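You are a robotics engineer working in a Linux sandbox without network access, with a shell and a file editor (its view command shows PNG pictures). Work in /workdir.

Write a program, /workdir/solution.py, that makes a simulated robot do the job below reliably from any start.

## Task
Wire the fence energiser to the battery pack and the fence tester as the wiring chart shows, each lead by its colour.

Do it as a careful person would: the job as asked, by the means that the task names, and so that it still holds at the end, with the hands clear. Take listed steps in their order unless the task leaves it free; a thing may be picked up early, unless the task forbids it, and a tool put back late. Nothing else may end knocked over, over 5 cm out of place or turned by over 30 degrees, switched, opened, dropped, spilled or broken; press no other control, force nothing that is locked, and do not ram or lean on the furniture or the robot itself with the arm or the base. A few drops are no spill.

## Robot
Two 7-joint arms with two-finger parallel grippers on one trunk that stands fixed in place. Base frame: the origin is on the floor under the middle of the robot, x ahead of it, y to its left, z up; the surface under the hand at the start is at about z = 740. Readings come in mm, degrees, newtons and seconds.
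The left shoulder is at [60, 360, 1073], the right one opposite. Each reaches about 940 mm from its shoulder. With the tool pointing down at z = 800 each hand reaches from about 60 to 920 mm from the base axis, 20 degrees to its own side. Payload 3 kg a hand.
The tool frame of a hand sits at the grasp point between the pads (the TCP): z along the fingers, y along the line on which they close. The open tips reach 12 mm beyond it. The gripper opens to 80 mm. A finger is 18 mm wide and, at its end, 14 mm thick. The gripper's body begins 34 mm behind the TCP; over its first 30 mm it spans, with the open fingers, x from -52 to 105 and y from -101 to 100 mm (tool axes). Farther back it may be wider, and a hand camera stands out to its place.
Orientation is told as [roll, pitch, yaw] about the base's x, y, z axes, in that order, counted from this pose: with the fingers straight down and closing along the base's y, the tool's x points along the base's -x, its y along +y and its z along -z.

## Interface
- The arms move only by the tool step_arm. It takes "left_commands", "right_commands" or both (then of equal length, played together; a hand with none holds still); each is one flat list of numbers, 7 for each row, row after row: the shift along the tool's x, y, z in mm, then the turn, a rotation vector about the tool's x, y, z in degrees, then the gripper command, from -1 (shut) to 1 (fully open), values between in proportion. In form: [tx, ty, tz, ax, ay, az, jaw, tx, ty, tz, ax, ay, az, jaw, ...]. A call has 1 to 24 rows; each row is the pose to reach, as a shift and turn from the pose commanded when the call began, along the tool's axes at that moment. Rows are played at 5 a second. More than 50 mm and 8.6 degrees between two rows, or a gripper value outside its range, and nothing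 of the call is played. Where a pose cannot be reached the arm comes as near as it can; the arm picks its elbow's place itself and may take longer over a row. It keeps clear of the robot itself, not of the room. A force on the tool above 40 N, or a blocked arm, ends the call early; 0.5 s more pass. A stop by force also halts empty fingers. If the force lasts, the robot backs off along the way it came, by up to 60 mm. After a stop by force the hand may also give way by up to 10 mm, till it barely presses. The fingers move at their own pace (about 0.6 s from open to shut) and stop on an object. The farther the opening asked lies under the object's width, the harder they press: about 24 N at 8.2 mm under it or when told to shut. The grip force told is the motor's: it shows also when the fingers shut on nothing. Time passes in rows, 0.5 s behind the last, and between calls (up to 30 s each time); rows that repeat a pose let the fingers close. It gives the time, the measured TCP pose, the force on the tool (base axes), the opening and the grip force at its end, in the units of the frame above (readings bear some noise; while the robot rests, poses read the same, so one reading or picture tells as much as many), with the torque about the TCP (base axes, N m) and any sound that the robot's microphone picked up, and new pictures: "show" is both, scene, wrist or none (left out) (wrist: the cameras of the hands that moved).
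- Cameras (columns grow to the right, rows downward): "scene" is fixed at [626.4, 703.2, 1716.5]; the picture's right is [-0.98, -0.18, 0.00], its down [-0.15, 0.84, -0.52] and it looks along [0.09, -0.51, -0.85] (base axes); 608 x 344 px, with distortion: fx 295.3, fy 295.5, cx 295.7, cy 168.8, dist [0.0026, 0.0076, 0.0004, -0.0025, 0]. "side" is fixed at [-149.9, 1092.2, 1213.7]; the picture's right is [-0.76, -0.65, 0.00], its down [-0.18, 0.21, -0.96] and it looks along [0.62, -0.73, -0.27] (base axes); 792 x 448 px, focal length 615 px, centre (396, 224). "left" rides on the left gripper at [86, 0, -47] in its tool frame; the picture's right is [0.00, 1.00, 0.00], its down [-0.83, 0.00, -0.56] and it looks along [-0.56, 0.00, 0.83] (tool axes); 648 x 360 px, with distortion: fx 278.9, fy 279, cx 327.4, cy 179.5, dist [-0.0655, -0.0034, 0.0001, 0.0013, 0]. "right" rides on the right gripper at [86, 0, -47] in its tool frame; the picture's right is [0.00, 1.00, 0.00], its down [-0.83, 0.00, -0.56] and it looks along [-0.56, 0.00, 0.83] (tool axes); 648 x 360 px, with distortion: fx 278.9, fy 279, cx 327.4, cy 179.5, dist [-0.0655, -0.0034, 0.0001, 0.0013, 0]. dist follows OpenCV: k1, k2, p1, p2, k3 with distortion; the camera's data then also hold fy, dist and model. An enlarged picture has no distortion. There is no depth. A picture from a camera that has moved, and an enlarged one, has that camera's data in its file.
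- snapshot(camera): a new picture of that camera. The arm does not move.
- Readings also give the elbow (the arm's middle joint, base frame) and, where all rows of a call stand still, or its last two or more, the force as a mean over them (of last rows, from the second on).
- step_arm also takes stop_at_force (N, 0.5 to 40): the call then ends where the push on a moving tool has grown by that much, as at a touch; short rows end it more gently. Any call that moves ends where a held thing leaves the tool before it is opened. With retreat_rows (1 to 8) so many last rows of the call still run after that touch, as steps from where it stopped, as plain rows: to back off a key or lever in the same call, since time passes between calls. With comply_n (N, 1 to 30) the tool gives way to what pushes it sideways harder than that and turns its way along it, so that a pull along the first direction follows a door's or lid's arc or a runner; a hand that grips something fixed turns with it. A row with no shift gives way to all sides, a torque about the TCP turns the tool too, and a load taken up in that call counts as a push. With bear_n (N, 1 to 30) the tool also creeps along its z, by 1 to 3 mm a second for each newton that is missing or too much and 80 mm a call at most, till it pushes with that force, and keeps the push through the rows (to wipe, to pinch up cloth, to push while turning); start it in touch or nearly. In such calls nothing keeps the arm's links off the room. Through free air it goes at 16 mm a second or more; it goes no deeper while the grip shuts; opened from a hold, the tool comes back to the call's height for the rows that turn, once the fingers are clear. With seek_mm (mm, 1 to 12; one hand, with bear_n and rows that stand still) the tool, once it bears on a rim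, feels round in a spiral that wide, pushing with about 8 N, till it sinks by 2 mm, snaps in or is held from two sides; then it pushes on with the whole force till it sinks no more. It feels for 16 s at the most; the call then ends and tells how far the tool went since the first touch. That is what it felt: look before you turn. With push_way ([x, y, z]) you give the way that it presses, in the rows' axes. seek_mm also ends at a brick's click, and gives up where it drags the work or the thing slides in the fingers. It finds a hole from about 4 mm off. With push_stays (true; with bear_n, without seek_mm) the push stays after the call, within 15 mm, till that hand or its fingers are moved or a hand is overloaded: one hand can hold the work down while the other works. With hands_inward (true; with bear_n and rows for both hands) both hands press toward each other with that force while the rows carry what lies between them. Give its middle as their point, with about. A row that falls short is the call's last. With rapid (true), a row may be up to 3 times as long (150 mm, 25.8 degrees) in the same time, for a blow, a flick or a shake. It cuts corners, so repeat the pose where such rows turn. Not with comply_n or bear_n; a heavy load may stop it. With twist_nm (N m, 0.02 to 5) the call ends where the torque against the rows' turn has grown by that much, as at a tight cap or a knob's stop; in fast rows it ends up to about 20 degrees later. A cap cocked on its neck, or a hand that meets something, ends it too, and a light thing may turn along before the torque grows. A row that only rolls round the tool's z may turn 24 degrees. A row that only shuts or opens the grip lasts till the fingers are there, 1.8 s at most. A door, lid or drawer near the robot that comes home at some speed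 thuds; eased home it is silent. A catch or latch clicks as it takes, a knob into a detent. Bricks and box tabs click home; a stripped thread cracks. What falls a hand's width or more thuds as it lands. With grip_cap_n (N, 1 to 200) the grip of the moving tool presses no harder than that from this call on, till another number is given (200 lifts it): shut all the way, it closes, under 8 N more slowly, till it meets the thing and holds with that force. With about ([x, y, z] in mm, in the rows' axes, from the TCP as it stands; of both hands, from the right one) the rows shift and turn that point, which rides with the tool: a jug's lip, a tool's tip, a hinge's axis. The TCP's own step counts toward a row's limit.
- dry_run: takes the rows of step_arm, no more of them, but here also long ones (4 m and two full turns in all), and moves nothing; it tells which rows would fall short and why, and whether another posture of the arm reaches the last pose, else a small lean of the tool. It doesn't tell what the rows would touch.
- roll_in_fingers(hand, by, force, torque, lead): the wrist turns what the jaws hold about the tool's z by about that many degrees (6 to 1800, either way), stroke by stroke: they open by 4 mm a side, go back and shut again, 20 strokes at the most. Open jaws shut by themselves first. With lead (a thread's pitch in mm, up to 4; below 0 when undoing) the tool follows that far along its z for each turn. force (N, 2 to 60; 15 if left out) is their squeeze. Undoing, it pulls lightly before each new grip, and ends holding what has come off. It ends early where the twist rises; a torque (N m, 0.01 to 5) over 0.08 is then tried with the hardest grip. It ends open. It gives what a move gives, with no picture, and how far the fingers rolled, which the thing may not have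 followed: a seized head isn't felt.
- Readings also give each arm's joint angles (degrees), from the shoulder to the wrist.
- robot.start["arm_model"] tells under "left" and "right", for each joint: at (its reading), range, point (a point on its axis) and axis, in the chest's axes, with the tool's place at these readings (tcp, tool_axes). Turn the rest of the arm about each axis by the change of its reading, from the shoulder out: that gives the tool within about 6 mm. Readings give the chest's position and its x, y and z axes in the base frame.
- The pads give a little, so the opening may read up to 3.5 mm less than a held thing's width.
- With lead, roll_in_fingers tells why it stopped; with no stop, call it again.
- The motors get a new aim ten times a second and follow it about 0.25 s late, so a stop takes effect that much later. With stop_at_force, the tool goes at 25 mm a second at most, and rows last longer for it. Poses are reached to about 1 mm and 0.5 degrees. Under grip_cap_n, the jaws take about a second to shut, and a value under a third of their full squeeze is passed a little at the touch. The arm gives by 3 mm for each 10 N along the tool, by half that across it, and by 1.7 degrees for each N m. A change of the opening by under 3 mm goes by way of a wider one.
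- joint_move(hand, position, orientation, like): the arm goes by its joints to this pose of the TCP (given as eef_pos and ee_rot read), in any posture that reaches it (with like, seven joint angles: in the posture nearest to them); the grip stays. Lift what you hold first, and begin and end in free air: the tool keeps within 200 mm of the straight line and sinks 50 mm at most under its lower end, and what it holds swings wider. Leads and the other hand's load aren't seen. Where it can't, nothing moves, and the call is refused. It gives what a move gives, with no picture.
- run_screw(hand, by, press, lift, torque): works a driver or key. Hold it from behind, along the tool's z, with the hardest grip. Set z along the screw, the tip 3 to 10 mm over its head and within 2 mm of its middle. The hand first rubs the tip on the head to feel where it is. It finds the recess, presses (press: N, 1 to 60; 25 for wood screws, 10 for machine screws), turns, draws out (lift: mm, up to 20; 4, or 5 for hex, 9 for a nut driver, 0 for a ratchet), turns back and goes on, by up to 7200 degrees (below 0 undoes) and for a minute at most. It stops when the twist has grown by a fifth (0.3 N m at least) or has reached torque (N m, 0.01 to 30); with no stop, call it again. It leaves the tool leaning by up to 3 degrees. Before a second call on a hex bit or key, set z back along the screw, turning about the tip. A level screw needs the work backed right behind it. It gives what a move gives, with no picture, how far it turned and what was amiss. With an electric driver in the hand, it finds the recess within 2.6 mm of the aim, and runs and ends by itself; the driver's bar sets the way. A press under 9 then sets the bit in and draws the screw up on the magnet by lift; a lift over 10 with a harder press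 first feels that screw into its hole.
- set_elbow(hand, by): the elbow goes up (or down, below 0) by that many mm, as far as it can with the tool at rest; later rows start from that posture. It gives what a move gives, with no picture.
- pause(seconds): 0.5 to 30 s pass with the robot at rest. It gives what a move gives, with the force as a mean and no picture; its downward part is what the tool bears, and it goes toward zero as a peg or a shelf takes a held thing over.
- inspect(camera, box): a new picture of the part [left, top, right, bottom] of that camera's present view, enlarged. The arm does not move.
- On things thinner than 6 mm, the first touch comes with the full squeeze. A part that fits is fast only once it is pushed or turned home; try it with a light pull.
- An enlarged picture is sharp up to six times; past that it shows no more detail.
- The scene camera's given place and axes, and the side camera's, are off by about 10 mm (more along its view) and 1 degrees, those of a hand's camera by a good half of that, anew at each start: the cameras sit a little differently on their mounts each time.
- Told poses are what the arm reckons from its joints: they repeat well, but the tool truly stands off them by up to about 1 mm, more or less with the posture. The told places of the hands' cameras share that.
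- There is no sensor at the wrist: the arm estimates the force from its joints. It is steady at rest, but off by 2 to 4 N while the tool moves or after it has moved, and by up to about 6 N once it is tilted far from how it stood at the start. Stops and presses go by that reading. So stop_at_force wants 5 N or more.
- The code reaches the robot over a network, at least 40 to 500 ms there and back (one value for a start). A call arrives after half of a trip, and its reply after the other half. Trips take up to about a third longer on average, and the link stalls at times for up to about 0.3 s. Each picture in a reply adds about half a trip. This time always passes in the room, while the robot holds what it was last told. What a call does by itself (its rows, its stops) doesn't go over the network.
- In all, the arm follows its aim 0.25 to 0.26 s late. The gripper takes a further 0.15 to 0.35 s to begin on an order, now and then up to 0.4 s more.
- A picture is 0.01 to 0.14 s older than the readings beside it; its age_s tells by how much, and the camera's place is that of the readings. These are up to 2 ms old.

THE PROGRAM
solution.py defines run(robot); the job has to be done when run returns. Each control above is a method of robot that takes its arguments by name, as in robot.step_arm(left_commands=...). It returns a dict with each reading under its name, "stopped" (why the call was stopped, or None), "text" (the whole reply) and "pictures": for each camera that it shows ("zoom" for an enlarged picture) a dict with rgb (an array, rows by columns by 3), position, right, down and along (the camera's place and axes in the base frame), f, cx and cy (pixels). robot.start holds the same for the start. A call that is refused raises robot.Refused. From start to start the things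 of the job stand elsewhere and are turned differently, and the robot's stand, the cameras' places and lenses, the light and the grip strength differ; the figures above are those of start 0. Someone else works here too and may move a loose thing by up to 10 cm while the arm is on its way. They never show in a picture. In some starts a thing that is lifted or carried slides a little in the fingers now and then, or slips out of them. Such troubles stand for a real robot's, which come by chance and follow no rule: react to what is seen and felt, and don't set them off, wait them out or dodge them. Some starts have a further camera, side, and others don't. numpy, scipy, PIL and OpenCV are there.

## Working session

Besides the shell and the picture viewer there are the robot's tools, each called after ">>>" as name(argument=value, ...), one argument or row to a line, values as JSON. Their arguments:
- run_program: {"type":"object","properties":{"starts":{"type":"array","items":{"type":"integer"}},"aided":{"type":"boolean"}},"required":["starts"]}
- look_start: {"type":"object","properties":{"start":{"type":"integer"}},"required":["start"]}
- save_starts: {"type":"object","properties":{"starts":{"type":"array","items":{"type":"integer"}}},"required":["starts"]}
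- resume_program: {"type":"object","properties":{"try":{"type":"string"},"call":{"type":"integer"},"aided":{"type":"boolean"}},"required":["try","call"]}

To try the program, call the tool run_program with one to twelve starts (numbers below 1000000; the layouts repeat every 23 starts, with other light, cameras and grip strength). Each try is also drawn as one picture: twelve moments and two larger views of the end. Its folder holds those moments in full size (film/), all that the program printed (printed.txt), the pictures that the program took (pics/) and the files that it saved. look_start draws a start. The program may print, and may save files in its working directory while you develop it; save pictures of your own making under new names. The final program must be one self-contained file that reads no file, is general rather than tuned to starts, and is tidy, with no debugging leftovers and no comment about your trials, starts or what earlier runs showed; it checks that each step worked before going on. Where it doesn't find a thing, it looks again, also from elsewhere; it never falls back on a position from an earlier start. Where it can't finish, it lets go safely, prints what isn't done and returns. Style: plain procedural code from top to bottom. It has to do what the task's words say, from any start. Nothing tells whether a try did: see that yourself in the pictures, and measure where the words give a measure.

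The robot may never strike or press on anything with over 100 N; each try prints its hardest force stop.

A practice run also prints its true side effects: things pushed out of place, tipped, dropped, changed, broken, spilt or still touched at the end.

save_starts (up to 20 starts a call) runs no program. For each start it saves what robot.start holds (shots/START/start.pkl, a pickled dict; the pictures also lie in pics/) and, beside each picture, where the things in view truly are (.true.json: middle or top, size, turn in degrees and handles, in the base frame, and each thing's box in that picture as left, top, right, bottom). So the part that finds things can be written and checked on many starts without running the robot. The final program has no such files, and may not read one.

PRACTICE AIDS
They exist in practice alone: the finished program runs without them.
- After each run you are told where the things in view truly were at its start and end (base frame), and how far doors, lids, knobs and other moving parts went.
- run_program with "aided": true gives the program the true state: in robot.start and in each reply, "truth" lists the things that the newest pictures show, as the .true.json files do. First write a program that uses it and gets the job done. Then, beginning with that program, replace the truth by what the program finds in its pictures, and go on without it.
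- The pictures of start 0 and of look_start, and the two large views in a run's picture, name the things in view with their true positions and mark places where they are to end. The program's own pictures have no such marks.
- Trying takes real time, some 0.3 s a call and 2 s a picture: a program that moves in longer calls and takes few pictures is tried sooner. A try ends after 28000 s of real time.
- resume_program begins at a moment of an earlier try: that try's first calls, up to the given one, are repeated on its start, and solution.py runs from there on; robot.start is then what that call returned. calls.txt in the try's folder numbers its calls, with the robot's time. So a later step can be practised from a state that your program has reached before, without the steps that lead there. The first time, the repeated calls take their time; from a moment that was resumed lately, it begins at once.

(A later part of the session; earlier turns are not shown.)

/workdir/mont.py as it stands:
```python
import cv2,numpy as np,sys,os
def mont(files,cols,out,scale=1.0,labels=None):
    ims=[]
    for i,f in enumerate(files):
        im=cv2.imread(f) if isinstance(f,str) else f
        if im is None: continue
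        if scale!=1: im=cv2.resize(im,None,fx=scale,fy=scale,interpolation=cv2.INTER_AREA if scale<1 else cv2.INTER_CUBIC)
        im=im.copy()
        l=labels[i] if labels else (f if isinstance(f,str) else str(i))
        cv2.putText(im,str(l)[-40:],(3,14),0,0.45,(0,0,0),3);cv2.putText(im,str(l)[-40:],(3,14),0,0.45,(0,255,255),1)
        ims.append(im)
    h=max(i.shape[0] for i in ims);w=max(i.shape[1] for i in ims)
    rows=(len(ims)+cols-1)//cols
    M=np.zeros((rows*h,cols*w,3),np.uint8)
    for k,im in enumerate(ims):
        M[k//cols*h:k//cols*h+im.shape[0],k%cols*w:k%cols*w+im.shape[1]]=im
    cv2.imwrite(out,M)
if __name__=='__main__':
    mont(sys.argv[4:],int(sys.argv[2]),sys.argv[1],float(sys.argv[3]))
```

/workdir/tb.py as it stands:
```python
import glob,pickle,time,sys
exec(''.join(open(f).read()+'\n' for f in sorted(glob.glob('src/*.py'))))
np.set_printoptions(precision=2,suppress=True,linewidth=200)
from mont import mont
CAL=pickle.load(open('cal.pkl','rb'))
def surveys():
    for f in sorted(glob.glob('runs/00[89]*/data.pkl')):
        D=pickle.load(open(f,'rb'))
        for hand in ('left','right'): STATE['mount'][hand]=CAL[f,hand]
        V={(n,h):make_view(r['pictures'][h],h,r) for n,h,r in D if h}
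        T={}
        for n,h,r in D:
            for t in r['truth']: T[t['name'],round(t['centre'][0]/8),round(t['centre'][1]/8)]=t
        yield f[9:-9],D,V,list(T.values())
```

```bash
cd /workdir && cat src/50_look.py src/60_plan.py
```

```text
# ---------------------------------------------------------------- looking round

def front_line():
    """How far ahead the nearest corner of any unit is."""
    return min(unit_corners(name)[:, 0].min() for name in STATE["units"])


def look_pose(hand, kind, shift=(0, 0)):
    """A place to look from, reckoned from where the row of units was found."""
    x, y, z, yaw, tilt = {
        "turned": (-65, 380, 200, 90, 10),
        "far": (40, 320, 215, 20, 32),
        "near": (-150, 290, 250, 20, 35),
        "sockets": (-135, 120, 110, 0, 55),
        "rest": (-130, 380, 280, 25, 25),
    }[kind]
    out = HANDS[hand]["out"]
    pose = pose_at(STATE["bench"] + [x + shift[0], out * (y + shift[1]), z], out * yaw, tilt)
    if kind == "sockets":
        pose[0] = min(pose[0], front_line() - 115 + shift[0])
    return pose


def find_bench(views):
    """Where the energiser's face is, searched round the largest green patch; None if no view shows it."""
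    grid = level_grid((400, -500), (140, 220), TABLE_Z + UNITS["energiser"]["height"], 5.0)
    green, shown = np.zeros(grid.shape[:2]), np.zeros(grid.shape[:2])
    for view in views:
        image, seen = sample(view, grid, tints(view))
        green += seen & (image[..., 0] < -0.3) & (image[..., 1] > -0.3)
        shown += seen
    lid = cv2.blur((green / np.maximum(shown, 1)) ** 2, (43, 21))
    near = np.append(grid[np.unravel_index(lid.argmax(), lid.shape)][:2], TABLE_Z)
    unit = max((find_unit(view, "energiser", near) for view in views), key=lambda unit: unit["score"])
    return unit["middle"] if unit["score"] > UNIT_SCORE else None


def map_corner(hand):
    return look_pose(hand, "near")[:2] - [170, MAP_SHAPE[1] / 2]


def look_from(robot, hand, kind, shift=(0, 0)):
    travel(robot, hand, look_pose(hand, kind, shift))
    return picture(robot, hand)


def refind_unit(view, name):
    """Brings a unit's place up to date; tells whether the view showed it. A poorer match will do where it last stood."""
    last = STATE["units"][name]
    unit = find_unit(view, name, last["middle"], last["yaw"])
    unmoved = np.linalg.norm(unit["middle"] - last["middle"]) < 6 and abs(unit["yaw"] - last["yaw"]) < 3
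    if unit["score"] < (0.7 if unmoved else 1.0) * UNIT_SCORE:
        return False
    STATE["units"][name] = unit
    return True


def look_at_sockets(robot, hand):
    """A view of this hand's sockets, in which both of their units were found again; None if they were not."""
    for shift in LOOK_SHIFTS:
        view = look_from(robot, hand, "sockets", shift)
        if all([refind_unit(view, name) for name in ("energiser", HANDS[hand]["unit"])]):
            return view
    return None


def look_at_leads(robot, hand, shift):
    """A map of this hand's side of the table, with its obstacles."""
    views = [look_from(robot, hand, "near", shift)]
    swing(robot, hand, look_pose(hand, "near", shift))
    views.append(look_from(robot, hand, "far", shift))
    scene = level_map(views, map_corner(hand), MAP_SHAPE, PLUG_Z - 1)
    scene["heights"] = obstacle_heights(scene)
    scene["on_table"] = cv2.erode(np.float32(scene["heights"]), disc(31)) < TABLE_Z + 80
    scene["on_table"][:int(STATE["edge"] - scene["corner"][0]) - 10] = False
    return scene


def get_bearings(robot):
    """Finds the row of units and the table's edge, and calibrates both cameras; tells whether all that worked."""
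    views = [make_view(robot.start["pictures"][hand], hand, robot.start) for hand in HANDS]
    for shift in ([80, 0, 60], [-160, 0, 0]):
        if find_bench(views) is None:
            for hand in HANDS:
                move(robot, hand, [shifted(STATE["aim"][hand], shift)])
            views = [picture(robot, hand) for hand in HANDS]
    STATE["bench"] = find_bench(views)
    if STATE["bench"] is None:
        return False
    for name, left in (("battery", 180), ("energiser", 0), ("tester", -180)):
        STATE["units"][name] = {"middle": STATE["bench"] + [0, left, 0], "yaw": 0.0}
    for hand in HANDS:
        swing(robot, hand, look_pose(hand, "turned"))
        views = [picture(robot, hand)]
        for shift in LOOK_SHIFTS:
            views += [look_from(robot, hand, kind, shift) for kind in ("far", "sockets", "near")]
            if calibrate(hand, views, map_corner(hand)):
                break
        else:
            return False
        for name in ("energiser", HANDS[hand]["unit"]):
            refind_unit(views[-2], name)
        STATE["edge"] = table_edge(views[-1], map_corner(hand))
    middles = np.array([unit["middle"] for unit in STATE["units"].values()])
    STATE["bench"] = np.array([middles[:, 0].max(), middles[:, 1].mean(), TABLE_Z])
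    return True

# ---------------------------------------------------------------- choosing the next step

def wrapped(angle):
    return (angle + 180) % 360 - 180


def heading_of(vector):
    return math.degrees(math.atan2(vector[1], vector[0]))


def other_lead(hand, colour):
    return next(name for name in HANDS[hand]["leads"] if name != colour)


def empty_sockets(colour):
    return [socket for socket in WIRING[colour] if socket not in STATE["plugged"]]


def filled_mouths(colour):
    return [socket_pose(socket)[0] for socket in WIRING[colour] if socket in STATE["plugged"]]


def fingers_fit(scene, hand, colour, point, yaw, half_width, thickness=1):
    """Whether nothing of this thickness, other than the piece to be gripped, lies where the fingers come down."""
    own, other = (strip(scene, scene["leads"][name], point, yaw, (-10, 11), (-28, 28)) for name in (colour, other_lead(hand, colour)))
    own[:, 28 - half_width:29 + half_width] = 0
    return cv2.morphologyEx(np.uint8(np.maximum(own, other) > 0.6), cv2.MORPH_OPEN, disc(thickness)).sum() < 20


def misses_at(grip):
    return sum(np.linalg.norm(grip[:2] - missed[:2]) < 12 for missed in STATE["missed"])


def grip_pose(plug, skew, tilt):
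    position = plug["middle"] * [1, 1, 0] - GRIP_BACK * ahead(plug["yaw"]) + (PLUG_Z + GRIP_RISE) * UP
    return pose_at(position, plug["yaw"] + skew, tilt)


def way_to_lane(grip):
    """The poses that take a gripped plug up, back to where the hand has room to turn, and round to face the units."""
    lifted = at_height(grip, CARRY_Z)
    room = LANE_GAP + min(0.7 * abs(grip[3]), 50)
    drawn = shifted(lifted, [min(front_line() - room - grip[0], 0), 0, 0])
    return [lifted, drawn, pose_at(drawn[:3], 0, LANE_TILT)]


def plug_grips(scene, hand, plug):
    """The poses in which the hand fits round a plug and can carry it off; skewed fingers turn the plug as they shut."""
    out = HANDS[hand]["out"]
    for skew, tilt in itertools.product((0, -12, 12, -24, 24, -34), (35, 43)):
        grip = grip_pose(plug, out * skew, tilt)
        if -30 < out * grip[3] < 115 and grip[0] > STATE["edge"] - 5 and hand_clear(scene, [grip, *way_to_lane(grip)]):
            yield grip


def plan_pick(robot, scene, hand, colour, plug):
    """A pose in which to take a plug as it lies, or None."""
    if fingers_fit(scene, hand, colour, grip_pose(plug, 0, 0)[:3], plug["yaw"], 10):
        for grip in plug_grips(scene, hand, plug):
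            if misses_at(grip) < 2 and in_reach(robot, hand, route(hand, grip) + way_to_lane(grip)):
                return grip
    return None


def pinch_pose(scene, hand, point, tangent, lift):
    """A pose in which the hand fits round a lead at a point, its fingertips this far above the table; or None."""
    out = HANDS[hand]["out"]
    yaw = out * ((out * tangent + 35) % 180 - 35)
    for skew, tilt in itertools.product((0, 15, -15, 30, -30), (0, -15, 15, 30, 43)):
        height = TABLE_Z + lift + 12 * math.cos(math.radians(tilt)) + 9 * abs(math.sin(math.radians(tilt)))
        grip = pose_at(point * [1, 1, 0] + height * UP, yaw + skew, tilt)
        if point[0] > STATE["edge"] + 5 and not misses_at(grip) and hand_clear(scene, [grip]):
            return grip
    return None


def drags(grip, points, axle):
    """Ways to move a pinched piece of lead, each with where its points then lie and how far it has turned.

    The piece is stiff, so it follows the hand as a trailer does, with its axle at the given point.
    """
    lifted = shifted(grip, 16 * UP)
    first_bar = (axle - grip[:3]) * [1, 1, 0]
    for x, left in itertools.product(STATE["edge"] + np.arange(-70, 200, 18), range(-180, 181, 20)):
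        back = min(max(x, front_line() - 115) - grip[0], 0)
        poses = [grip, lifted, shifted(lifted, [back, 0, 0]), shifted(lifted, [x - grip[0], left, 0])]
        rear, pushed = axle, 0
        for pose in way_points(lifted, poses[2:], 20):
            bar = (rear - pose[:3]) * [1, 1, 0]
            slack = np.linalg.norm(first_bar) - np.linalg.norm(bar)
            rear, pushed = rear + bar * slack / np.linalg.norm(bar), pushed + max(slack, 0)
        turn = wrapped(heading_of(bar) - heading_of(first_bar))
        if pushed < 50:
            yield poses, poses[-1][:3] + (points - grip[:3]) @ [ahead(turn), ahead(turn + 90), UP], turn


def cable_allows(colour, poses, spare):
    """Whether the hand can go that way with this much cable between it and the lead's end that is plugged in."""
    for mouth in filled_mouths(colour):
        before, after = (np.linalg.norm(pose[:3] - mouth) for pose in (poses[0], poses[-1]))
        if poses[-1][0] < STATE["edge"] - 10 or after > max(0.85 * spare, before):
            return False
    return True


def place_cost(scene, hand, staying, plug):
    """How poor a place this is to pick a plug up from."""
    out, unit = HANDS[hand]["out"], STATE["units"][HANDS[hand]["unit"]]
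    around = strip(scene, staying, plug["middle"], plug["yaw"], (-50, 40), (-45, 45)) > 0.6
    clutter = min(40, around.sum()) + min(80, around[25:-25, 13:-13].sum())
    off_lane = abs(plug["middle"][0] - (unit["middle"][0] - 55))
    before_sockets = max(0, 75 - out * (plug["middle"] - unit["middle"])[1])
    return clutter + off_lane + 0.3 * before_sockets + max(-out * plug["yaw"], 0.4 * out * plug["yaw"])


def pinches(scene, hand, colour, plug, cable):
    """The grips on a plug and along its cable, each with the number of its point on the cable."""
    for step in [0, *range(1, min(len(cable) - 1, 26), 2)]:
        if step == 0:
            point, tangent, lift = plug["middle"], plug["yaw"], 4.0
            fits = fingers_fit(scene, hand, colour, point, tangent, 9, 7)
        else:
            point, tangent, lift = cable[step], heading_of(cable[step + 1] - cable[step - 1]), 0.7
            fits = fingers_fit(scene, hand, colour, point, tangent, 7)
        grip = pinch_pose(scene, hand, point, tangent, lift) if fits else None
        if grip is not None:
            yield step, grip


def shifts(scene, hand, colour, plug):
    """The ways to move a plug by pinching its lead, as (cost, poses, the plug as it would lie)."""
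    cable = trace_cable(scene, colour, plug)
    line = np.vstack([plug["middle"] + np.outer([25, 12, 0, -13], ahead(plug["yaw"])), cable])
    other = scene["leads"][other_lead(hand, colour)]
    near_other = cv2.dilate(other, disc(25)) > 0.6
    best_step = 8 if filled_mouths(colour) else CABLE_LENGTH // 20
    for step, grip in pinches(scene, hand, colour, plug, cable):
        moving = line if step > 12 and not filled_mouths(colour) else line[:max(step + 8, 18)]
        own = cv2.polylines(scene["leads"][colour].copy(), [np.int32(moving[:, 1::-1] - scene["corner"][::-1])], False, 0, 20)
        near_own, staying = cv2.dilate(own, disc(25)) > 0.6, np.maximum(own, other)
        awkward = 40 + 3 * step if step <= 3 else 5 * abs(step - best_step)
        for poses, points, turn in drags(grip, moving, moving[-1] if step <= 3 else plug["middle"]):
            moved = {"middle": points[2], "yaw": wrapped(plug["yaw"] + turn)}
            distance = np.linalg.norm((points[2] - plug["middle"])[:2])
            if distance > 20 and points[2][0] > STATE["edge"] + 70 and cable_allows(colour, poses, CABLE_LENGTH - 10 * step):
                looped = look_up(scene, near_own, points[:13]).any()
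                tangle = 150 * looped + 3 * look_up(scene, near_other, points).sum()
                yield place_cost(scene, hand, staying, moved) + 0.2 * distance + awkward + tangle, poses, moved


def plan_shift(robot, scene, hand, colour, plug):
    """A grip on a lead and a way to move it, so that its plug comes to lie where it can be picked up; or None."""
    refused = set()
    for _, poses, moved in sorted(shifts(scene, hand, colour, plug), key=lambda shift: shift[0]):
        pick_up = grip_pose(moved, np.clip(-moved["yaw"], -12, 12), 43)
        if tuple(poses[0]) not in refused and hand_clear(scene, [pick_up]) and hand_clear(scene, poses):
            if in_reach(robot, hand, route(hand, poses[0]) + poses[1:]):
                print('predicted', round(_), moved, file=LOG); STATE['predicted'] = moved  # DEBUG
                return poses
            refused.add(tuple(poses[0]))
    return None


def buried_length(scene, hand, colour, plugs):
    """How many mm of a lead's cable the other lead hides, that is, lies on."""
    hidden = (cv2.dilate(scene["leads"][other_lead(hand, colour)], disc(9)) > 0.6) & (cv2.dilate(scene["leads"][colour], disc(3)) < 0.3)
    lengths = [0.0]
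    for plug in plugs:
        cable = np.vstack([plug["middle"] + 15 * ahead(plug["yaw"]), trace_cable(scene, colour, plug)])
        points = np.linspace(cable[:-1], cable[1:], 10, endpoint=False)
        lengths.append((look_up(scene, hidden, points) * look_up(scene, scene["on_table"], points)).sum())
    return max(lengths)


def outwardness(scene, hand, colour, plug):
    """Low for a lead's inner plug: the one next to the units, or the one that would be but for a loop in the cable."""
    headings = [heading_of(link) for link in np.diff(trace_cable(scene, colour, plug)[:26], axis=0)]
    return HANDS[hand]["out"] * (plug["middle"][1] + 0.5 * wrapped(np.diff(headings)).sum())


def loose_plugs(scene, hand, least_score):
    """The loose plugs as (colour, plug) in the order to take them.

    A lead that is half done comes first, then the one last handled, then one that lies on top, then the nearer one.
    """
    leads = []
    for colour in HANDS[hand]["leads"]:
        mouths = filled_mouths(colour)
        plugs = [plug for plug in find_plugs(scene, colour, least_score)
                 if all(np.linalg.norm(plug["middle"] - mouth) > 55 for mouth in mouths)]
        plugs = sorted(plugs[:len(empty_sockets(colour))], key=lambda plug: outwardness(scene, hand, colour, plug))
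        if plugs:
            middle = np.vstack([trace_cable(scene, colour, plug) for plug in plugs]).mean(0)
            buried = buried_length(scene, hand, colour, plugs) // 4
            leads.append(((not mouths, colour != STATE["last_lead"], buried, middle @ [0.5, HANDS[hand]["out"], 0]), colour, plugs))
    return [(colour, plug) for _, colour, plugs in sorted(leads, key=lambda lead: lead[0]) for plug in plugs]
```

```bash
cd /workdir && cat src/70_act.py; ls src; cat src/8*.py src/9*.py 2>/dev/null; cat build.py ed.py dbg.py dbg_run.py odd.sh
```

```text
# ---------------------------------------------------------------- handling the leads

def let_go(robot, hand):
    """Opens the fingers a little and lifts them off whatever they held."""
    set_jaw(robot, hand, JAW_AJAR)
    pose = STATE["aim"][hand]
    move(robot, hand, [shifted(pose, 45 * UP - 0.3 * max(pose[4], 0) * ahead(pose[3]))], STEADY)


def hover_over(robot, hand, grip):
    """Brings the open fingers just above a grip and maps what lies below; None if something was in the way."""
    hover = shifted(grip, 45 * UP)
    if not (travel(robot, hand, at_height(grip, TABLE_Z + 150), JAW_AJAR + 12) and move(robot, hand, [hover], stop_at_force=12)):
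        return None
    return level_map([picture(robot, hand)], grip[:2] - 100, (200, 200), PLUG_Z)


def close_on(robot, hand, grip, opening, widths):
    """Lowers the fingers to a grip and shuts them; tells whether they hold something of the expected width."""
    move(robot, hand, [shifted(grip, height * UP) for height in (25, 3, 2, 1.4, 0.9, 0.4, 0)], jaw=opening, stop_at_force=8)
    return STATE["aim"][hand][2] < grip[2] + 2 and widths[0] < set_jaw(robot, hand, 0) < widths[1]


def shift_lead(robot, hand, colour, poses):
    """Pinches a lead at the first pose, moves it through the others and lets go; tells whether that worked."""
    grip = poses[0]
    scene = hover_over(robot, hand, grip)
    if scene is None:
        return False
    section = strip(scene, scene["leads"][colour], grip[:3], grip[3], (-3, 3), (-11, 11)).mean(0)
    if section.sum() < 2:
        return False
    grip = shifted(grip, np.average(np.arange(-11, 12), weights=section) * ahead(grip[3] + 90))
    held = close_on(robot, hand, grip, min(section.sum(), 8) + 20, LEAD_WIDTHS)
    moved = held and move(robot, hand, poses[1:], SLOW)
    if held:
        move(robot, hand, [at_height(STATE["aim"][hand], grip[2] + 5)], stop_at_force=8)
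    let_go(robot, hand)
    return moved


def pick(robot, hand, colour, plug, grip):
    """Takes a plug by its barrel, after a close look at it; gives the pose of the grip, or None."""
    scene = hover_over(robot, hand, grip)
    if scene is None:
        return None
    skew = grip[3] - plug["yaw"]
    for seen in find_plugs(scene, colour, PLUG_SCORE - 0.1):
        better = grip_pose(seen, skew, grip[4])
        if np.abs(better - grip).max() < 10:
            if close_on(robot, hand, better, JAW_AJAR + 0.4 * abs(skew), BARREL_WIDTHS):
                return better
            let_go(robot, hand)
            break
    return None


def lay_down(robot, hand, grip):
    """Takes the held plug back the way it came and lowers it to the table."""
    way = way_to_lane(grip)[::-1]
    here = STATE["aim"][hand]
    move(robot, hand, [at_height(here, CARRY_Z), shifted(way[0], [0, here[1] - way[0][1], 0]), *way], STEADY)
    move(robot, hand, [at_height(STATE["aim"][hand], grip[2] + 2)], stop_at_force=8)


def plug_in_fingers(view, hand, colour):
    """How far the held barrel reaches ahead of the TCP, and how far to its left it shows; None if it is not seen."""
    pose = measured_pose(hand)
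    scene = level_map([dict(view, open=np.ones_like(view["open"]))], pose[:2] - 70, (140, 140), pose[2] - 2)
    barrel = strip(scene, scene["leads"][colour], pose[:3], pose[3], (15, 36), (-11, 11))
    rows = np.argmin(np.append(barrel.sum(1) > 8, False))
    if rows < 2:
        return None
    return 14.5 + rows, np.average(np.arange(-11, 12), weights=barrel[:rows].sum(0))


def before_socket(socket, gap, tilt):
    """The pose that holds a plug in line with a socket, this far short of home."""
    mouth, yaw = socket_pose(socket)
    return pose_at(mouth - (HOME_GAP + gap) * ahead(yaw) + GRIP_RISE * UP, yaw, tilt)


def short_of(hand, home):
    return (home - STATE["aim"][hand])[:3] @ ahead(home[3])


def find_hole(robot, hand, home):
    """Feels gently for a socket's hole with the pin, first at the aim and then round it; tells whether the pin went in."""
    way = ahead(home[3])
    if not move(robot, hand, [shifted(home, 12 * UP - 29 * way), shifted(home, -20 * way)], STEADY, stop_at_force=10):
        return False
    for left, up in PROBES:
        aim = shifted(home, left * ahead(home[3] + 90) + up * UP)
        move(robot, hand, [shifted(aim, -gap * way) for gap in np.linspace(18, 8, 12)], stop_at_force=6)
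        if short_of(hand, home) < PIN_IN:
            return True
        move(robot, hand, [shifted(aim, -20 * way)])
    return False


def push_home(robot, hand, home):
    """Presses a plug in, harder each time that it stalls, until it snaps home or goes no farther."""
    force = 15
    for _ in range(8):
        pose, before = STATE["aim"][hand], short_of(hand, home)
        way = tool_axes(pose).T @ ahead(home[3])
        STATE["reading"] = robot.step_arm(**rows_for(hand, [pose] * 8), push_way=way.tolist(), bear_n=force, comply_n=5)
        STATE["aim"][hand] = measured_pose(hand)
        if "snap" in str(STATE["reading"].get("heard")):
            break
        if before - short_of(hand, home) < 3:
            force += 5
        if force > 25:
            break


def plug_in(robot, hand, colour, socket, grip):
    """Carries the held plug to a socket, looks at both, and pushes it in; tells whether it went in."""
    lookout = at_height(before_socket(socket, LANE_GAP - HOME_GAP, LANE_TILT), CARRY_Z)
    lookout[0] = min(lookout[0], front_line() - LANE_GAP)
    if not move(robot, hand, [*way_to_lane(grip), lookout], STEADY):
        return False
    move(robot, hand, [pose_at(lookout[:3], lookout[3], LANE_TILT + 21)], STEADY)
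    view = picture(robot, hand)
    held = plug_in_fingers(view, hand, colour)
    if held is None or not refind_unit(view, socket[0]):
        return False
    reach, left = held
    home = before_socket(socket, reach - HOME_GAP, grip[4])
    home = shifted(home, -left * ahead(home[3] + 90))
    if not find_hole(robot, hand, home):
        return False
    push_home(robot, hand, home)
    return True


def connect(robot, hand, colour, plug, grip):
    """Takes a plug to its lead's next empty socket, or lays it down again if it will not go in; tells which."""
    grip = pick(robot, hand, colour, plug, grip)
    if grip is None:
        return False
    socket = empty_sockets(colour)[0]
    if plug_in(robot, hand, colour, socket, grip):
        STATE["plugged"].add(socket)
    elif STATE["reading"][hand + "_width"] > 1:
        lay_down(robot, hand, grip)
    let_go(robot, hand)
    return socket in STATE["plugged"]


def cable_leaves(view, colour, socket):
    """Whether a lead's cable comes straight out of a socket."""
    mouth, yaw = socket_pose(socket)
    scene = level_map([view], mouth[:2] - [130, 60], (130, 120), SOCKET_Z)
    return strip(scene, scene["leads"][colour], mouth, yaw, (-66, -46), (-8, 8)).max(1).mean() > 0.5


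def check_sockets(robot, hand):
    """Looks at this hand's sockets: a plug that stands out is pushed home again, one that is gone is struck off."""
    for pushes_left in (2, 1, 0):
        view = look_at_sockets(robot, hand)
        if view is None:
            return
        proud = []
        for colour in HANDS[hand]["leads"]:
            for socket in STATE["plugged"].intersection(WIRING[colour]):
                gap = seating_gap(view, socket)
                STATE["seated"].discard(socket)
                if gap < SEATED_GAP:
                    STATE["seated"].add(socket)
                elif cable_leaves(view, colour, socket):
                    proud.append(before_socket(socket, min(gap, 9) + 1, 38))
                else:
                    STATE["plugged"].remove(socket)
        if not (proud and pushes_left):
            return
        for grip in proud:
            above = move(robot, hand, [shifted(grip, 60 * UP)], STEADY, JAW_AJAR + 4)
            if above and close_on(robot, hand, grip, JAW_AJAR + 4, BARREL_WIDTHS):
                push_home(robot, hand, grip)
            let_go(robot, hand)


def take_step(robot, scene, hand, idle):
    """Connects one plug, or moves one to where it can be picked up; tells whether there was anything to try.

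    After looks that led to nothing, it accepts poorer matches of a plug and no longer keeps to a half-done lead.
    """
    half_done = [colour for colour in HANDS[hand]["leads"] if len(empty_sockets(colour)) == 1]
    for colour, plug in loose_plugs(scene, hand, PLUG_SCORE - 0.05 * idle):
        if half_done and colour not in half_done and idle < 2:
            break
        grip = plan_pick(robot, scene, hand, colour, plug)
        poses = plan_shift(robot, scene, hand, colour, plug) if grip is None else [grip]
        if poses is None:
            continue
        STATE["last_lead"] = colour
        if grip is None:
            shift_lead(robot, hand, colour, poses)
        if grip is None or not connect(robot, hand, colour, plug, grip):
            STATE["missed"].append(poses[0])
        return True
    return False


def wire_side(robot, hand):
    """Works step by step, with a new look before each, until this hand's leads are in or nothing more can be done."""
    idle, STATE["missed"] = 0, []
    check_sockets(robot, hand)
    for _ in range(14):
        if idle == len(LOOK_SHIFTS) or not any(empty_sockets(colour) for colour in HANDS[hand]["leads"]):
            break
        scene = look_at_leads(robot, hand, LOOK_SHIFTS[idle])
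        idle = 0 if take_step(robot, scene, hand, idle) else idle + 1
        check_sockets(robot, hand)
    travel(robot, hand, look_pose(hand, "rest"))


def run(robot):
    STATE.update(reading=robot.start, units={}, plugged=set(), seated=set(), last_lead=None, hand_points=hand_points())
    STATE.update(mount={hand: np.zeros(6) for hand in HANDS}, jaw={hand: JAW_WIDE for hand in HANDS})
    STATE.update(aim={hand: measured_pose(hand) for hand in HANDS})
    if get_bearings(robot):
        for hand in [*HANDS] * 2:
            wire_side(robot, hand)
    for colour, sockets in WIRING.items():
        for name, label in sorted(set(sockets) - STATE["seated"]):
            print(f"Not done: the {colour} lead is not home in the {name}'s {label} socket.")
00_head.py
10_camera.py
20_units.py
30_leads.py
40_motion.py
50_look.py
60_plan.py
70_act.py
import glob,sys,re
s='\n\n\n'.join(open(f).read().strip('\n') for f in sorted(glob.glob('src/*.py')))+'\n'
if 'final' in sys.argv: s=''.join(l for l in s.splitlines(True) if '# DEBUG' not in l)
if 'final' not in sys.argv: s+='\n\n'+open('dbg.py').read()+open('dbg_run.py').read()
for f in sys.argv[1:]:
    if f.endswith('.py'): s+='\n'+open(f).read()
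open('solution.py','w').write(s); compile(s,'solution.py','exec')
import re
def sub(f,a,b):
    s=open(f).read(); assert a in s,(f,a); open(f,'w').write(s.replace(a,b))
def func(f,name,new):
    s=open(f).read(); m=re.search(r'^def %s\(.*?(?=^def |\Z)'%name,s,re.S|re.M); assert m,name
    open(f,'w').write(s[:m.start()]+(new.strip('\n')+'\n\n\n' if new else '')+s[m.end():])
H,C,U,L,M,K,P,A=['src/'+n+'.py' for n in '00_head 10_camera 20_units 30_leads 40_motion 50_look 60_plan 70_act'.split()]
def draw_scene(scene, views, plugs=(), traces=(), heights=None, marks=()):
    grid=level_grid(scene['corner'],scene['seen'].shape,scene['height'])
    im=np.zeros(grid.shape,np.float32); near=np.full(grid.shape[:2],np.inf)
    for v in views:
        a,ok=sample(v,grid); d=np.where(ok,np.linalg.norm(grid-v['position'],axis=2),np.inf)
        im[d<near]=a[d<near]; near=np.minimum(near,d)
    im=np.ascontiguousarray(im[...,::-1]).astype(np.uint8)
    px=lambda p: tuple(int(round(v)) for v in (np.asarray(p)[:2]-scene['corner'])[::-1])
    if heights is not None:
        im[cv2.morphologyEx(np.float32(heights),cv2.MORPH_GRADIENT,disc(3))>0]=(255,0,255)
    for t in traces:
        for p in t: cv2.circle(im,px(p),2,(255,255,0),-1)
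    for p in plugs:
        cv2.arrowedLine(im,px(p['middle']),px(p['middle']+45*ahead(p['yaw'])),(255,255,255),2)
    for a,b in marks: cv2.arrowedLine(im,px(a),px(b),(0,255,255),2)
    return np.ascontiguousarray(im[::-1,::-1])

import pickle, time, traceback
np.set_printoptions(precision=1, suppress=True, linewidth=220)
LOG = open('log.txt', 'w'); DB = {'n': 0, 'views': [], 'scene': None}
def say(*a):
    print('%6.1f' % STATE['reading']['time'], *a, file=LOG); LOG.flush()
class Spy:
    def __init__(s, r): s.r = r; s.start = r.start; s.Refused = r.Refused; s.n = 0
    def __getattr__(s, name):
        def f(**k):
            s.n += 1
            r = getattr(s.r, name)(**k)
            h = k.get('hand') or ('left' if 'left_commands' in k else 'right')
            if name in ('step_arm', 'joint_move'):
                print('      #%d' % s.n, h[0], r[h + '_eef_pos'], r[h + '_ee_rot'], 'F', r[h + '_contact_force'], 'w', r[h + '_width'], 'q', [int(q) for q in r[h + '_joint angles']], ('STOP ' + r['stopped']) if r['stopped'] else '', ('HEARD ' + str(r['heard'])) if r.get('heard') else '', r.get('the %s tool went since the first touch' % h, ''), file=LOG)
            if name == 'dry_run' and 'every row' not in r['text']: say('   dry', r['text'][:200].replace('\n', ' '))
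            if name in ('snapshot', 'inspect'): DB['truth'] = r.get('truth'); DB['call'] = s.n
            return r
        return f
def wrap(name, after=None, before=None):
    f = globals()[name]
    def g(*a, **k):
        if before: before(*a)
        r = f(*a, **k)
        if after: after(r, *a)
        return r
    globals()[name] = g
def keep(v, *a):
    import copy
    DB['views'].append(dict(view={k: x for k, x in v.items() if k != 'tints'}, call=DB['call'], truth=DB.get('truth'), by=[f.name for f in traceback.extract_stack() if f.name not in ('g', 'keep')][-3:],
        state=copy.deepcopy({k: x for k, x in STATE.items() if k not in ('reading', 'hand_points')})))
wrap('picture', keep)
wrap('level_map', lambda r, views, *a: r.update(views=views))
def flush():
    if DB['scene']:
        sc, P = DB['scene']; DB['n'] += 1
        cv2.imwrite('map_%02d.jpg' % DB['n'], draw_scene(sc, sc['views'], [p for c, p in P], [trace_cable(sc, c, p)[::2] for c, p in P], sc['heights'], DB['marks']))
    DB['scene'] = None
def seen(r, scene, hand, *a):
    flush(); DB['scene'] = (scene, r); DB['marks'] = []
    say('MAP', DB['n'] + 1, hand, ' | '.join('%s %s %.0f %.2f' % (c, p['middle'][:2], p['yaw'], p['score']) for c, p in r))
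wrap('loose_plugs', seen)
wrap('buried_length', lambda r, s, h, c, p: r > 0.3 and say('  buried', c, round(float(r), 1)))
wrap('find_unit', lambda r, v, n, *a: say('  unit', n, r['middle'][:2], round(float(r['yaw']), 1), round(float(r['score']), 2)))
def tugging(robot, hand, c, poses):
    say('TUG', c, poses[0][:5], '->', poses[-1][:5]); DB['marks'] += list(zip(poses[1:], poses[2:]))
wrap('shift_lead', lambda r,*a: r or say('  TUGFAIL'), tugging)
def picking(robot, hand, c, p, g):
    say('PICK', c, g[:5], 'skew', g[3]-p['yaw']); DB['marks'].append((g[:3] - 100 * ahead(g[3] + 90), g[:3] + 100 * ahead(g[3] + 90)))
wrap('pick', lambda r, *a: say('  picked' if r is not None else '  PICKFAIL', r), picking)
wrap('plug_in', lambda r, robot, h, c, s, *a: say('PLUGGED' if r else 'PLUGFAIL', s))
wrap('calibrate', lambda r, h, *a: say('calib', h, r, STATE['mount'][h]))
wrap('get_bearings', lambda r, *a: say('bearings', r, STATE.get('bench'), STATE.get('edge')))
wrap('seating_gap', lambda r, v, s: say('  gap' if r < 2.1 else '  GAP', s, round(float(r), 1)))
def inhand(r, v, h, c):
    p = measured_pose(h); t = [t for t in DB.get('truth') or [] if t['name'] == c + ' plug' and np.linalg.norm(t['centre'] - p[:3]) < 40]
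    say('  held', np.array(r), [((np.array(t['centre']) - p[:3]), t.get('yaw'), t.get('tilt')) for t in t])
wrap('plug_in_fingers', inhand)
wrap('find_hole', lambda r, ro, h, home: say('  hole' if r else '  HOLEFAIL', round(float(short_of(h, home)), 1)))
wrap('push_home', lambda r, ro, h, home: say('  press' if 'snap' in str(STATE['reading'].get('heard')) else '  SNAPFAIL', round(float(short_of(h, home)), 1)))
wrap('move', lambda r, ro, h, poses, *a: r or STATE['reading']['stopped'] or say('  SHORT', h, poses[-1], STATE['aim'][h]))
real_run = run
def run(robot):
    try:
        real_run(Spy(robot))
    except Exception:
        say('CRASH', traceback.format_exc()); print(traceback.format_exc())
    flush(); say('END', sorted(STATE['plugged']).__len__())
    pickle.dump(DB['views'], open('views.pkl', 'wb'))
for f in runs/$1_start*/log.txt; do echo "== $f  tugs $(grep -c ' TUG ' $f) picks $(grep -c ' PICK ' $f) presses $(grep -c ' press ' $f)"; grep -E "FAIL|SHORT|GAP|CRASH|dry|STOP|thud|pop|Refus" $f | sed "s/stopped in row//; s/the force on the tool//; s/ hand)://" | cut -c1-${2:-210}; cat ${f%log.txt}printed.txt; done
```

```bash
cd /workdir && ls runs | tail -12; cat maps.py; ls runs/013_start129* ; grep -vE "^      #|  unit|  gap" runs/013_start129/log.txt | cut -c1-200
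```

```text
012_start131
013_start117
013_start123
013_start124
013_start129
013_start130
013_start131
013_start132
013_start133
013_start134
013_start135
013_start136
import sys,cv2,glob
from mont import mont
ims=[];L=[]
for a in sys.argv[2:]:
    s,r=a.split(':'); lo,hi=(r.split('-')*2)[:2]
    for k in range(int(lo),int(hi)+1):
        im=cv2.imread(f'runs/{sys.argv[1]}_start{s}/map_{k:02d}.jpg')
        if im is not None: ims.append(im[60:,100:700]);L.append(f'{s}:{k}')
mont(ims,min(5,len(ims)),'v/a.png',0.55 if len(ims)>3 else 0.9,L)
calls.txt
film
film.png
log.txt
map_01.jpg
map_02.jpg
map_03.jpg
map_04.jpg
map_05.jpg
map_06.jpg
map_07.jpg
map_08.jpg
map_09.jpg
map_10.jpg
map_11.jpg
map_12.jpg
map_13.jpg
map_14.jpg
map_15.jpg
map_16.jpg
map_17.jpg
map_18.jpg
map_19.jpg
map_20.jpg
map_21.jpg
map_22.jpg
map_23.jpg
pics
printed.txt
solution.py
views.pkl
  22.5 calib left True [ 0.4  0.2 -0.4 -0.4 -0.1 -0.1]
  37.2 calib right True [-0.2  2.1  1.1  1.1 -0.1 -0.2]
  37.2 bearings True [744.8 200.9 740. ] 555.7975470964528
  54.9 MAP 1 left red [858.7 502. ] -14 0.86 | red [875.9 567.7] -14 0.85 | black [785.3 570.7] -15 0.73 | black [798.1 637.8] -12 0.74
predicted 65 {'middle': array([660.3, 501.1, 761.5]), 'yaw': 29.038471046578366}
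  54.9 TUG red [680.4 566.7 752.7 103.    0. ] -> [485.8 426.7 768.7 103.    0. ]
  94.8   buried black 4.0
  94.8 MAP 2 left red [654.2 458.2] 32 0.85 | red [658.8 560.8] 34 0.79 | black [728.5 540. ] 0 0.73 | black [795.8 636.9] -5 0.79
  94.8 PICK red [648.3 454.5 755.9  32.   35. ] skew 0.0
 107.7   picked [648.3 453.8 755.9  30.   35.    0. ]
 115.0   held [24.5 -1.3] [(array([12.3, -0.7, -6.2]), -92.0, 106)]
 122.7   hole 8.0
 127.0   press -3.6
 127.0 PLUGGED ('energiser', 'PLUS')
 143.1   buried black 3.0
 143.1 MAP 3 left red [659.6 562.2] 46 0.82 | black [730.9 537.4] 3 0.70 | black [795.4 636.7] -7 0.78
predicted 75 {'middle': array([626.4, 497.3, 761.5]), 'yaw': 64.58159636787866}
 143.1 TUG red [599.6 486.2 752.7  54.3   0. ] -> [593.8 406.2 768.7  54.3   0. ]
 177.0   buried black 6.0
 177.0 MAP 4 left red [636.  491.6] 70 0.78 | black [721.6 489.2] 16 0.79 | black [778.2 628.7] 17 0.81
predicted 86 {'middle': array([659.5, 514.6, 761.5]), 'yaw': 38.19322780621354}
 177.0 TUG red [589.8 407.3 752.7  48.5   0. ] -> [575.8 467.3 768.7  48.5   0. ]
 210.9   buried black 6.0
 210.9 MAP 5 left red [651.8 527.2] 43 0.82 | black [729.4 486.1] -17 0.70 | black [776.6 628.1] 14 0.82
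predicted 85 {'middle': array([666.3, 427.8, 761.5]), 'yaw': 8.991478888704108}
 210.9 TUG red [624.8 501.9 755.6  44.9  30. ] -> [629.8 421.9 771.6  44.9  30. ]
 243.8   buried black 5.0
 243.8 MAP 6 left red [657.2 452.1] 40 0.79 | black [764.6 617.7] 32 0.83
predicted 103 {'middle': array([647.8, 372.1, 761.5]), 'yaw': 16.40484081655947}
 243.8 TUG red [657.2 452.1 758.9  25.   30. ] -> [647.8 372.1 774.9  25.   30. ]
 276.4   buried red 2.0
 276.4   buried black 1.0
 276.4 MAP 7 left red [646.8 373.8] 24 0.79 | black [715.5 457.9] 58 0.66 | black [699.4 542.5] 52 0.80
 276.4 PICK red [640.4 371.  755.9  24.   35. ] skew 0.0
 289.3   picked [640.7 371.7 755.9  26.   35.    0. ]
 294.8   held [23.5 -0.8] [(array([10.6, -0.5, -3.8]), -92.0, 111)]
 320.1   hole 8.0
 328.8   press -2.3
 328.8 PLUGGED ('battery', 'PLUS')
 332.5   SHORT left [678.9 407.2 830.3   2.1  34.8  -0.3] [684.7 406.2 830.6   1.9  35.1  -0.1]
 345.0 MAP 8 left black [840.4 299.3] 99 0.62 | black [677.4 507.1] 44 0.81
 345.0 PICK black [672.4 502.2 755.9  20.   43. ] skew -24.0
 358.2   PICKFAIL None
 370.4   buried black 13.0
 370.4 MAP 9 left black [712.  452.8] 44 0.64 | black [676.5 507. ] 45 0.78
predicted 165 {'middle': array([637.8, 331. , 761.5]), 'yaw': 73.33865272064892}
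 370.4 TUG black [610.2 361.5 754.6  36.9  15. ] -> [593.8 201.5 770.6  36.9  15. ]
 405.0   buried black 8.0
 405.0 MAP 10 left black [652.2 312.9] 35 0.82 | black [594.7 401.7] 44 0.80
 405.0 PICK black [646.5 308.8 755.9  35.   35. ] skew 0.0
 418.3   picked [646.  309.7 755.9  31.   35.    0. ]
 424.4   held [23.5 -1.3] [(array([11.5, -0.3, -4.8]), -96.0, 100)]
 439.3   hole 8.0
 448.6   press -9.8
 448.6 PLUGGED ('energiser', 'MINUS')
 463.4 MAP 11 left black [589.8 407.5] 50 0.77
 476.7 MAP 12 left black [589.7 407.5] 50 0.73
 491.1 MAP 13 left black [589.1 407.1] 50 0.80
 505.6 MAP 14 left black [589.4 407.7] 50 0.70
 528.4 MAP 15 right green [687.8 -67.1] -3 0.83 | green [ 685.9 -133.5] -2 0.77 | orange [ 871.2 -107.8] -24 0.83 | orange [ 844.1 -169.7] -24 0.84
 528.4 PICK green [680.8 -66.8 755.9  -3.   35. ] skew 0.0
 541.1   picked [680.3 -66.2 755.9   0.   35.    0. ]
 547.4   held [23.5  0.2] [(array([11.5, -0.1, -5.8]), -90.0, 106)]
 556.1   hole 8.0
 558.3   press -1.0
 558.3 PLUGGED ('energiser', 'EARTH')
 574.1 MAP 16 right green [662.  -34.6] -40 0.86 | orange [ 871.2 -107.9] -23 0.82 | orange [ 844.  -169.8] -24 0.85
 574.1 PICK green [656.7 -30.1 755.9 -40.   35. ] skew 0.0
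 587.0   picked [656.9 -30.4 755.9 -40.   35.    0. ]
 593.3   held [23.5  0.4] [(array([11.7,  0. , -6.8]), -88.0, 106)]
 601.5   hole 8.0
 605.8   press -1.9
 605.8 PLUGGED ('tester', 'EARTH')
 621.7 MAP 17 right orange [ 870.8 -107.2] -21 0.82 | orange [ 843.5 -169.5] -24 0.85
predicted 43 {'middle': array([ 688.8, -177.4,  761.5]), 'yaw': -5.166382904709877}
 621.7 TUG orange [ 679.8 -169.   752.7 -105.3    0. ] -> [ 521.8 -289.   768.7 -105.3    0. ]
 662.1 MAP 18 right orange [ 683.4 -157.1] 6 0.79 | orange [ 666.5 -236.4] 4 0.73
 662.1 PICK orange [ 676.4 -157.8  755.9    6.    35. ] skew 0.0
 675.0   picked [ 677.2 -157.4  755.9    8.    35.     0. ]
 681.9   held [22.5 -0.4] [(array([11.4,  0.3, -6.8]), -89.0, 106)]
 705.1   hole 8.0
 709.4   press -0.4
 709.4 PLUGGED ('energiser', 'FENCE')
 723.9 MAP 19 right orange [ 656.5 -176. ] -100 0.71
 723.9 PICK orange [ 657.7 -169.1  755.9 -100.    35. ] skew 0.0
 738.0   picked [ 659.1 -168.8  755.9  -97.    35.     0. ]
 750.1   held [22.5 -0.3] [(array([12.5,  0.3, -6. ]), -90.0, 107)]
 758.4   hole 8.8
 760.5   press 1.1
 760.5 PLUGGED ('tester', 'FENCE')
 785.4 MAP 20 left black [589.4 406.9] 50 0.76
 798.6 MAP 21 left black [590.2 407.9] 50 0.73
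 812.9 MAP 22 left black [589.  406.8] 50 0.78
 827.1 MAP 23 left black [589.5 407.7] 50 0.68
 846.9 END 7
```

```bash
cd /workdir && grep -vE "^      #|  unit|  gap" runs/013_start123/log.txt | cut -c1-200; grep STOP runs/013_start123/log.txt | cut -c1-260; cat tp.py t9.py vw.py
```

```text
  23.5 calib left True [ 1.6  1.5 -0.9 -0.7 -0.3 -0.3]
  40.4 calib right True [ 3.9 -4.   4.9 -0.2  0.  -0.1]
  40.4 bearings True [738.6 102.5 740. ] 554.9740616376463
  58.5 MAP 1 left red [751.9 379. ] 7 0.83 | red [742.7 446.8] 8 0.77 | black [920.8 499. ] 25 0.67 | black [892.6 560.7] 26 0.66
predicted 30 {'middle': array([674.5, 380.6, 761.5]), 'yaw': 1.4405261114642656}
  58.5 TUG red [562.3 370.8 752.7 125.3   0. ] -> [485.  390.8 768.7 125.3   0. ]
 100.8 MAP 2 left red [672.9 370. ] 0 0.83 | red [669.  436.4] 0 0.83 | black [920.7 498.9] 26 0.67 | black [892.5 560.3] 25 0.67
 100.8 PICK red [665.9 370.  755.9   0.   35. ] skew 0.0
 115.7   picked [667.2 370.1 755.9   0.   35.    0. ]
 122.2   held [24.5 -0.2] [(array([12.2,  1. , -5.6]), -91.0, 108)]
 130.7   hole 8.0
 135.6   press -5.9
 135.6 PLUGGED ('energiser', 'PLUS')
 153.4 MAP 3 left red [667.  424.9] 52 0.87 | black [920.8 499.1] 25 0.68 | black [892.3 560.3] 25 0.64
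 153.4 PICK red [662.7 419.4 755.9  28.   35. ] skew -24.0
 168.5   picked [662.9 419.6 755.9  27.   35.    0. ]
 175.6   held [27.5 -0.3] [(array([15.3,  0.3, -6.5]), -88.0, 105)]
 183.5   hole 10.5
 188.3   press -2.1
 188.3 PLUGGED ('battery', 'PLUS')
 206.0 MAP 4 left black [920.6 499.1] 26 0.67 | black [892.5 560.4] 25 0.67
 206.0 PICK black [914.3 496.1 755.9   2.   35. ] skew -24.0
 221.3   picked [914.1 494.8 755.9   0.   35.    0. ]
 232.2   held [26.5 -1.2] [(array([14.8,  0.3, -5.9]), -88.0, 106)]
 241.1   hole 8.0
 246.0   press -0.7
 246.0 PLUGGED ('energiser', 'MINUS')
 266.1 MAP 5 left black [695.5 359.1] 45 0.80
predicted 112 {'middle': array([646. , 385.7, 761.5]), 'yaw': 62.4282970161087}
 266.1 TUG black [669.4 332.8 755.6  26.2  43. ] -> [629.  352.8 771.6  26.2  43. ]
 280.6   TUGFAIL
 295.5 MAP 6 left black [695.5 359. ] 45 0.80
 310.8 MAP 7 left black [695.2 359. ] 45 0.78
 326.3 MAP 8 left black [694.9 359.1] 46 0.78
 341.9 MAP 9 left black [696.8 359.3] 44 0.61
 368.0   buried green 1.0
 368.0 MAP 10 right green [ 884.6 -174.8] -35 0.86 | green [ 844.8 -230. ] -36 0.86 | orange [ 721.7 -271.8] 11 0.85
predicted 62 {'middle': array([ 683.6, -147.9,  761.5]), 'yaw': -44.40016199685314}
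 368.0 TUG green [ 680.6 -159.1  752.7 -127.6    0. ] -> [ 485.   -99.1  768.7 -127.6    0. ]
 413.1   buried orange 5.0
 413.1 MAP 11 right green [ 684.9 -127.2] -37 0.84 | green [ 629.9 -212.4] -46 0.81 | orange [ 676.5 -186.8] 3 0.83 | orange [ 721.8 -271.4] 11 0.83
 413.1 PICK green [ 679.3 -123.   755.9  -25.    35. ] skew 12.0
 428.4   picked [ 679.3 -123.4  755.9  -25.    35.     0. ]
 436.1   held [23.5 -0.7] [(array([12.4, -0.3, -5.6]), -87.0, 106)]
 444.8   hole 8.0
 449.6   press 0.2
 449.6 PLUGGED ('energiser', 'EARTH')
 466.8   buried orange 6.0
 466.8 MAP 12 right green [ 629.8 -212.5] -49 0.79 | orange [ 677.5 -186.4] 4 0.81 | orange [ 720.9 -271.7] 11 0.83
predicted 85 {'middle': array([ 683.8, -121.5,  761.5]), 'yaw': -10.25057093341951}
 466.8 TUG green [ 596.4 -166.6  752.7  -55.     0. ] -> [ 629.  -106.6  768.7  -55.     0. ]
 506.0 MAP 13 right green [ 650.4 -157.7] -75 0.85 | orange [ 679.2 -185.9] 14 0.84 | orange [ 719.4 -272.1] 10 0.83
 506.0 PICK green [ 648.6 -151.   755.9  -51.    35. ] skew 24.0
 521.2   picked [ 648.5 -151.6  755.9  -51.    35.     0. ]
 528.9   held [24.5 -0.5] [(array([12.7,  0.6, -5.7]), -87.0, 107)]
 537.5   hole 8.0
 542.4   press -5.2
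 542.4 PLUGGED ('tester', 'EARTH')
 561.0 MAP 14 right orange [ 693.6 -190.2] 16 0.85 | orange [ 721.8 -272. ] 10 0.84
 561.0 PICK orange [ 686.9 -192.1  755.9   16.    35. ] skew 0.0
 576.4   picked [ 686.9 -192.   755.9   16.    35.     0. ]
 583.9   held [22.5 -1.5] [(array([13.2, -0.3, -4.9]), -92.0, 107)]
 593.1   hole 9.6
 595.5   press 2.1
 595.5 PLUGGED ('energiser', 'FENCE')
 613.0 MAP 15 right orange [ 699.2 -241.1] -52 0.83
 613.0 PICK orange [ 694.9 -235.6  755.9  -18.    35. ] skew 34.0
 628.4   picked [ 695.4 -235.7  755.9  -18.    35.     0. ]
 635.9   held [26.5 -1.1] [(array([17.3,  1.1, -4.5]), -85.0, 111)]
 644.6   hole 10.2
 654.4   press -3.0
 654.4 PLUGGED ('tester', 'FENCE')
 658.7   SHORT right [707.2 -53.3 833.3   1.6  34.   -0. ] [715.7 -56.3 833.1   1.5  35.    0.1]
 684.7 MAP 16 left black [695.3 359. ] 45 0.81
predicted 113 {'middle': array([645.9, 385.6, 761.5]), 'yaw': 62.43560424179216}
 684.7 TUG black [669.3 332.7 755.6  27.1  43. ] -> [629.  352.7 771.6  27.1  43. ]
 699.2   TUGFAIL
 713.5 MAP 17 left black [695.5 358.6] 45 0.80
 728.5 MAP 18 left black [695.1 358.5] 45 0.78
 744.3 MAP 19 left black [695.1 359.1] 48 0.76
 760.4 MAP 20 left black [696.8 359.2] 44 0.58
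 781.3 END 7
      #74 l [686.3, 311.3, 789.3] [-0.2, 35.0, -178.2] F [-1.2, 4.6, -1.2] w 11.7 q [-10, 40, 9, 107, -124, 4, -60] STOP stopped in row 12 (left hand): the force on the tool changed by as much as was asked; the commanded pose now lies on the row's line, as far
      #113 l [668.9, 332.1, 792.2] [0.2, 42.9, -153.6] F [-1.5, 3.6, -0.7] w 23.7 q [-4, 34, 6, 117, -118, 24, -40] STOP stopped in row 1 (left hand): the force on the tool changed by as much as was asked; the commanded pose now lies on the row's line, as far 
      #243 r [708.0, 29.7, 788.3] [-0.2, 34.9, 179.9] F [0.0, 1.4, -1.4] w 11.7 q [-4, 65, 47, 87, -101, 44, -87] STOP stopped in row 13 (right hand): the force on the tool changed by as much as was asked; the commanded pose now lies on the row's line, as far 
      #264 r [704.3, -55.9, 787.9] [0.1, 34.8, -178.3] F [0.1, -1.3, -0.3] w 11.5 q [-11, 57, 41, 98, -103, 35, -85] STOP stopped in row 13 (right hand): the force on the tool changed by as much as was asked; the commanded pose now lies on the row's line, as f
      #285 l [668.3, 332.3, 791.5] [0.3, 43.1, -152.9] F [-2.1, 3.1, 1.1] w 23.9 q [-12, 35, 15, 118, -118, 28, -43] STOP stopped in row 1 (left hand): the force on the tool changed by as much as was asked; the commanded pose now lies on the row's line, as far
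import sys,io,copy
exec(open('tb.py').read()); exec(open('dbg.py').read())
LOG=io.StringIO()
in_reach=lambda *a: True
_c={}
def load(run,s):
    if (run,s) not in _c: _c.clear(); _c[run,s]=pickle.load(open(f'runs/{run}_start{s}/views.pkl','rb'))
    return _c[run,s]
def scene_of(run,s,k):
    D=[d for d in load(run,s) if 'look_at_leads' in d['by']]
    if 2*k>len(D): return None,None
    a,b=D[2*k-2:2*k]; STATE.update(copy.deepcopy(b['state'])); STATE['hand_points']=hand_points()
    hand=a['view']['hand']; it=iter([a['view'],b['view']])
    global look_from,swing
    look_from=lambda *x: next(it); swing=lambda *x: True
    sc=look_at_leads(None,hand,(0,0)); sc['views']=[a['view'],b['view']]
    return sc,hand
exec(open('tp.py').read())
ims=[];L=[]
for a in sys.argv[1:]:
    run,s,ks=a.split(':')
    for k in ks.split(','):
        sc,hand=scene_of(run,int(s),int(k)); STATE.setdefault('last_lead',None); STATE['missed']=[]
        t=time.time(); P=loose_plugs(sc,hand,0.6); marks=[]; extra=[]; msg='none'
        for c,p in P:
            g=plan_pick(None,sc,hand,c,p)
            if g is not None: marks=[(g[:3]-100*ahead(g[3]+90),g[:3]+100*ahead(g[3]+90))]; msg=f'pick {c} {g[3]-p["yaw"]:.0f} {g[4]}'; break
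            ps=plan_shift(None,sc,hand,c,p)
            if ps is not None: marks=list(zip(ps[1:],ps[2:])); extra=[STATE['predicted']]; msg=f'tug {c} '+LOG.getvalue().split('predicted')[-1][:4]; break
        print(a,k,msg,round(time.time()-t,1))
        ims.append(draw_scene(sc,sc['views'],[p for c,p in P]+extra,[],sc['heights'],marks)[60:,100:700]); L.append(f'{s}:{k} {msg}')
mont(ims,5,'v/a.png',0.55,L)
import sys
exec(open('tb.py').read())
def load(run,s): return pickle.load(open(f'runs/{run}_start{s}/views.pkl','rb'))
if __name__=='__main__':
    ims=[];L=[]
    for a in sys.argv[2:]:
        s,cs=a.split(':'); D=load(sys.argv[1],s)
        for c in cs.split(','):
            d=min(D,key=lambda d:abs(d['call']-int(c))); ims.append(d['view']['rgb'][...,::-1]);L.append(f"{s}:{d['call']}")
    mont(ims,min(3,len(ims)),'v/a.png',0.9,L)
```

```bash
cd /workdir && python maps.py 013 129:11 123:5 129:8
```

```text
(no output)
```

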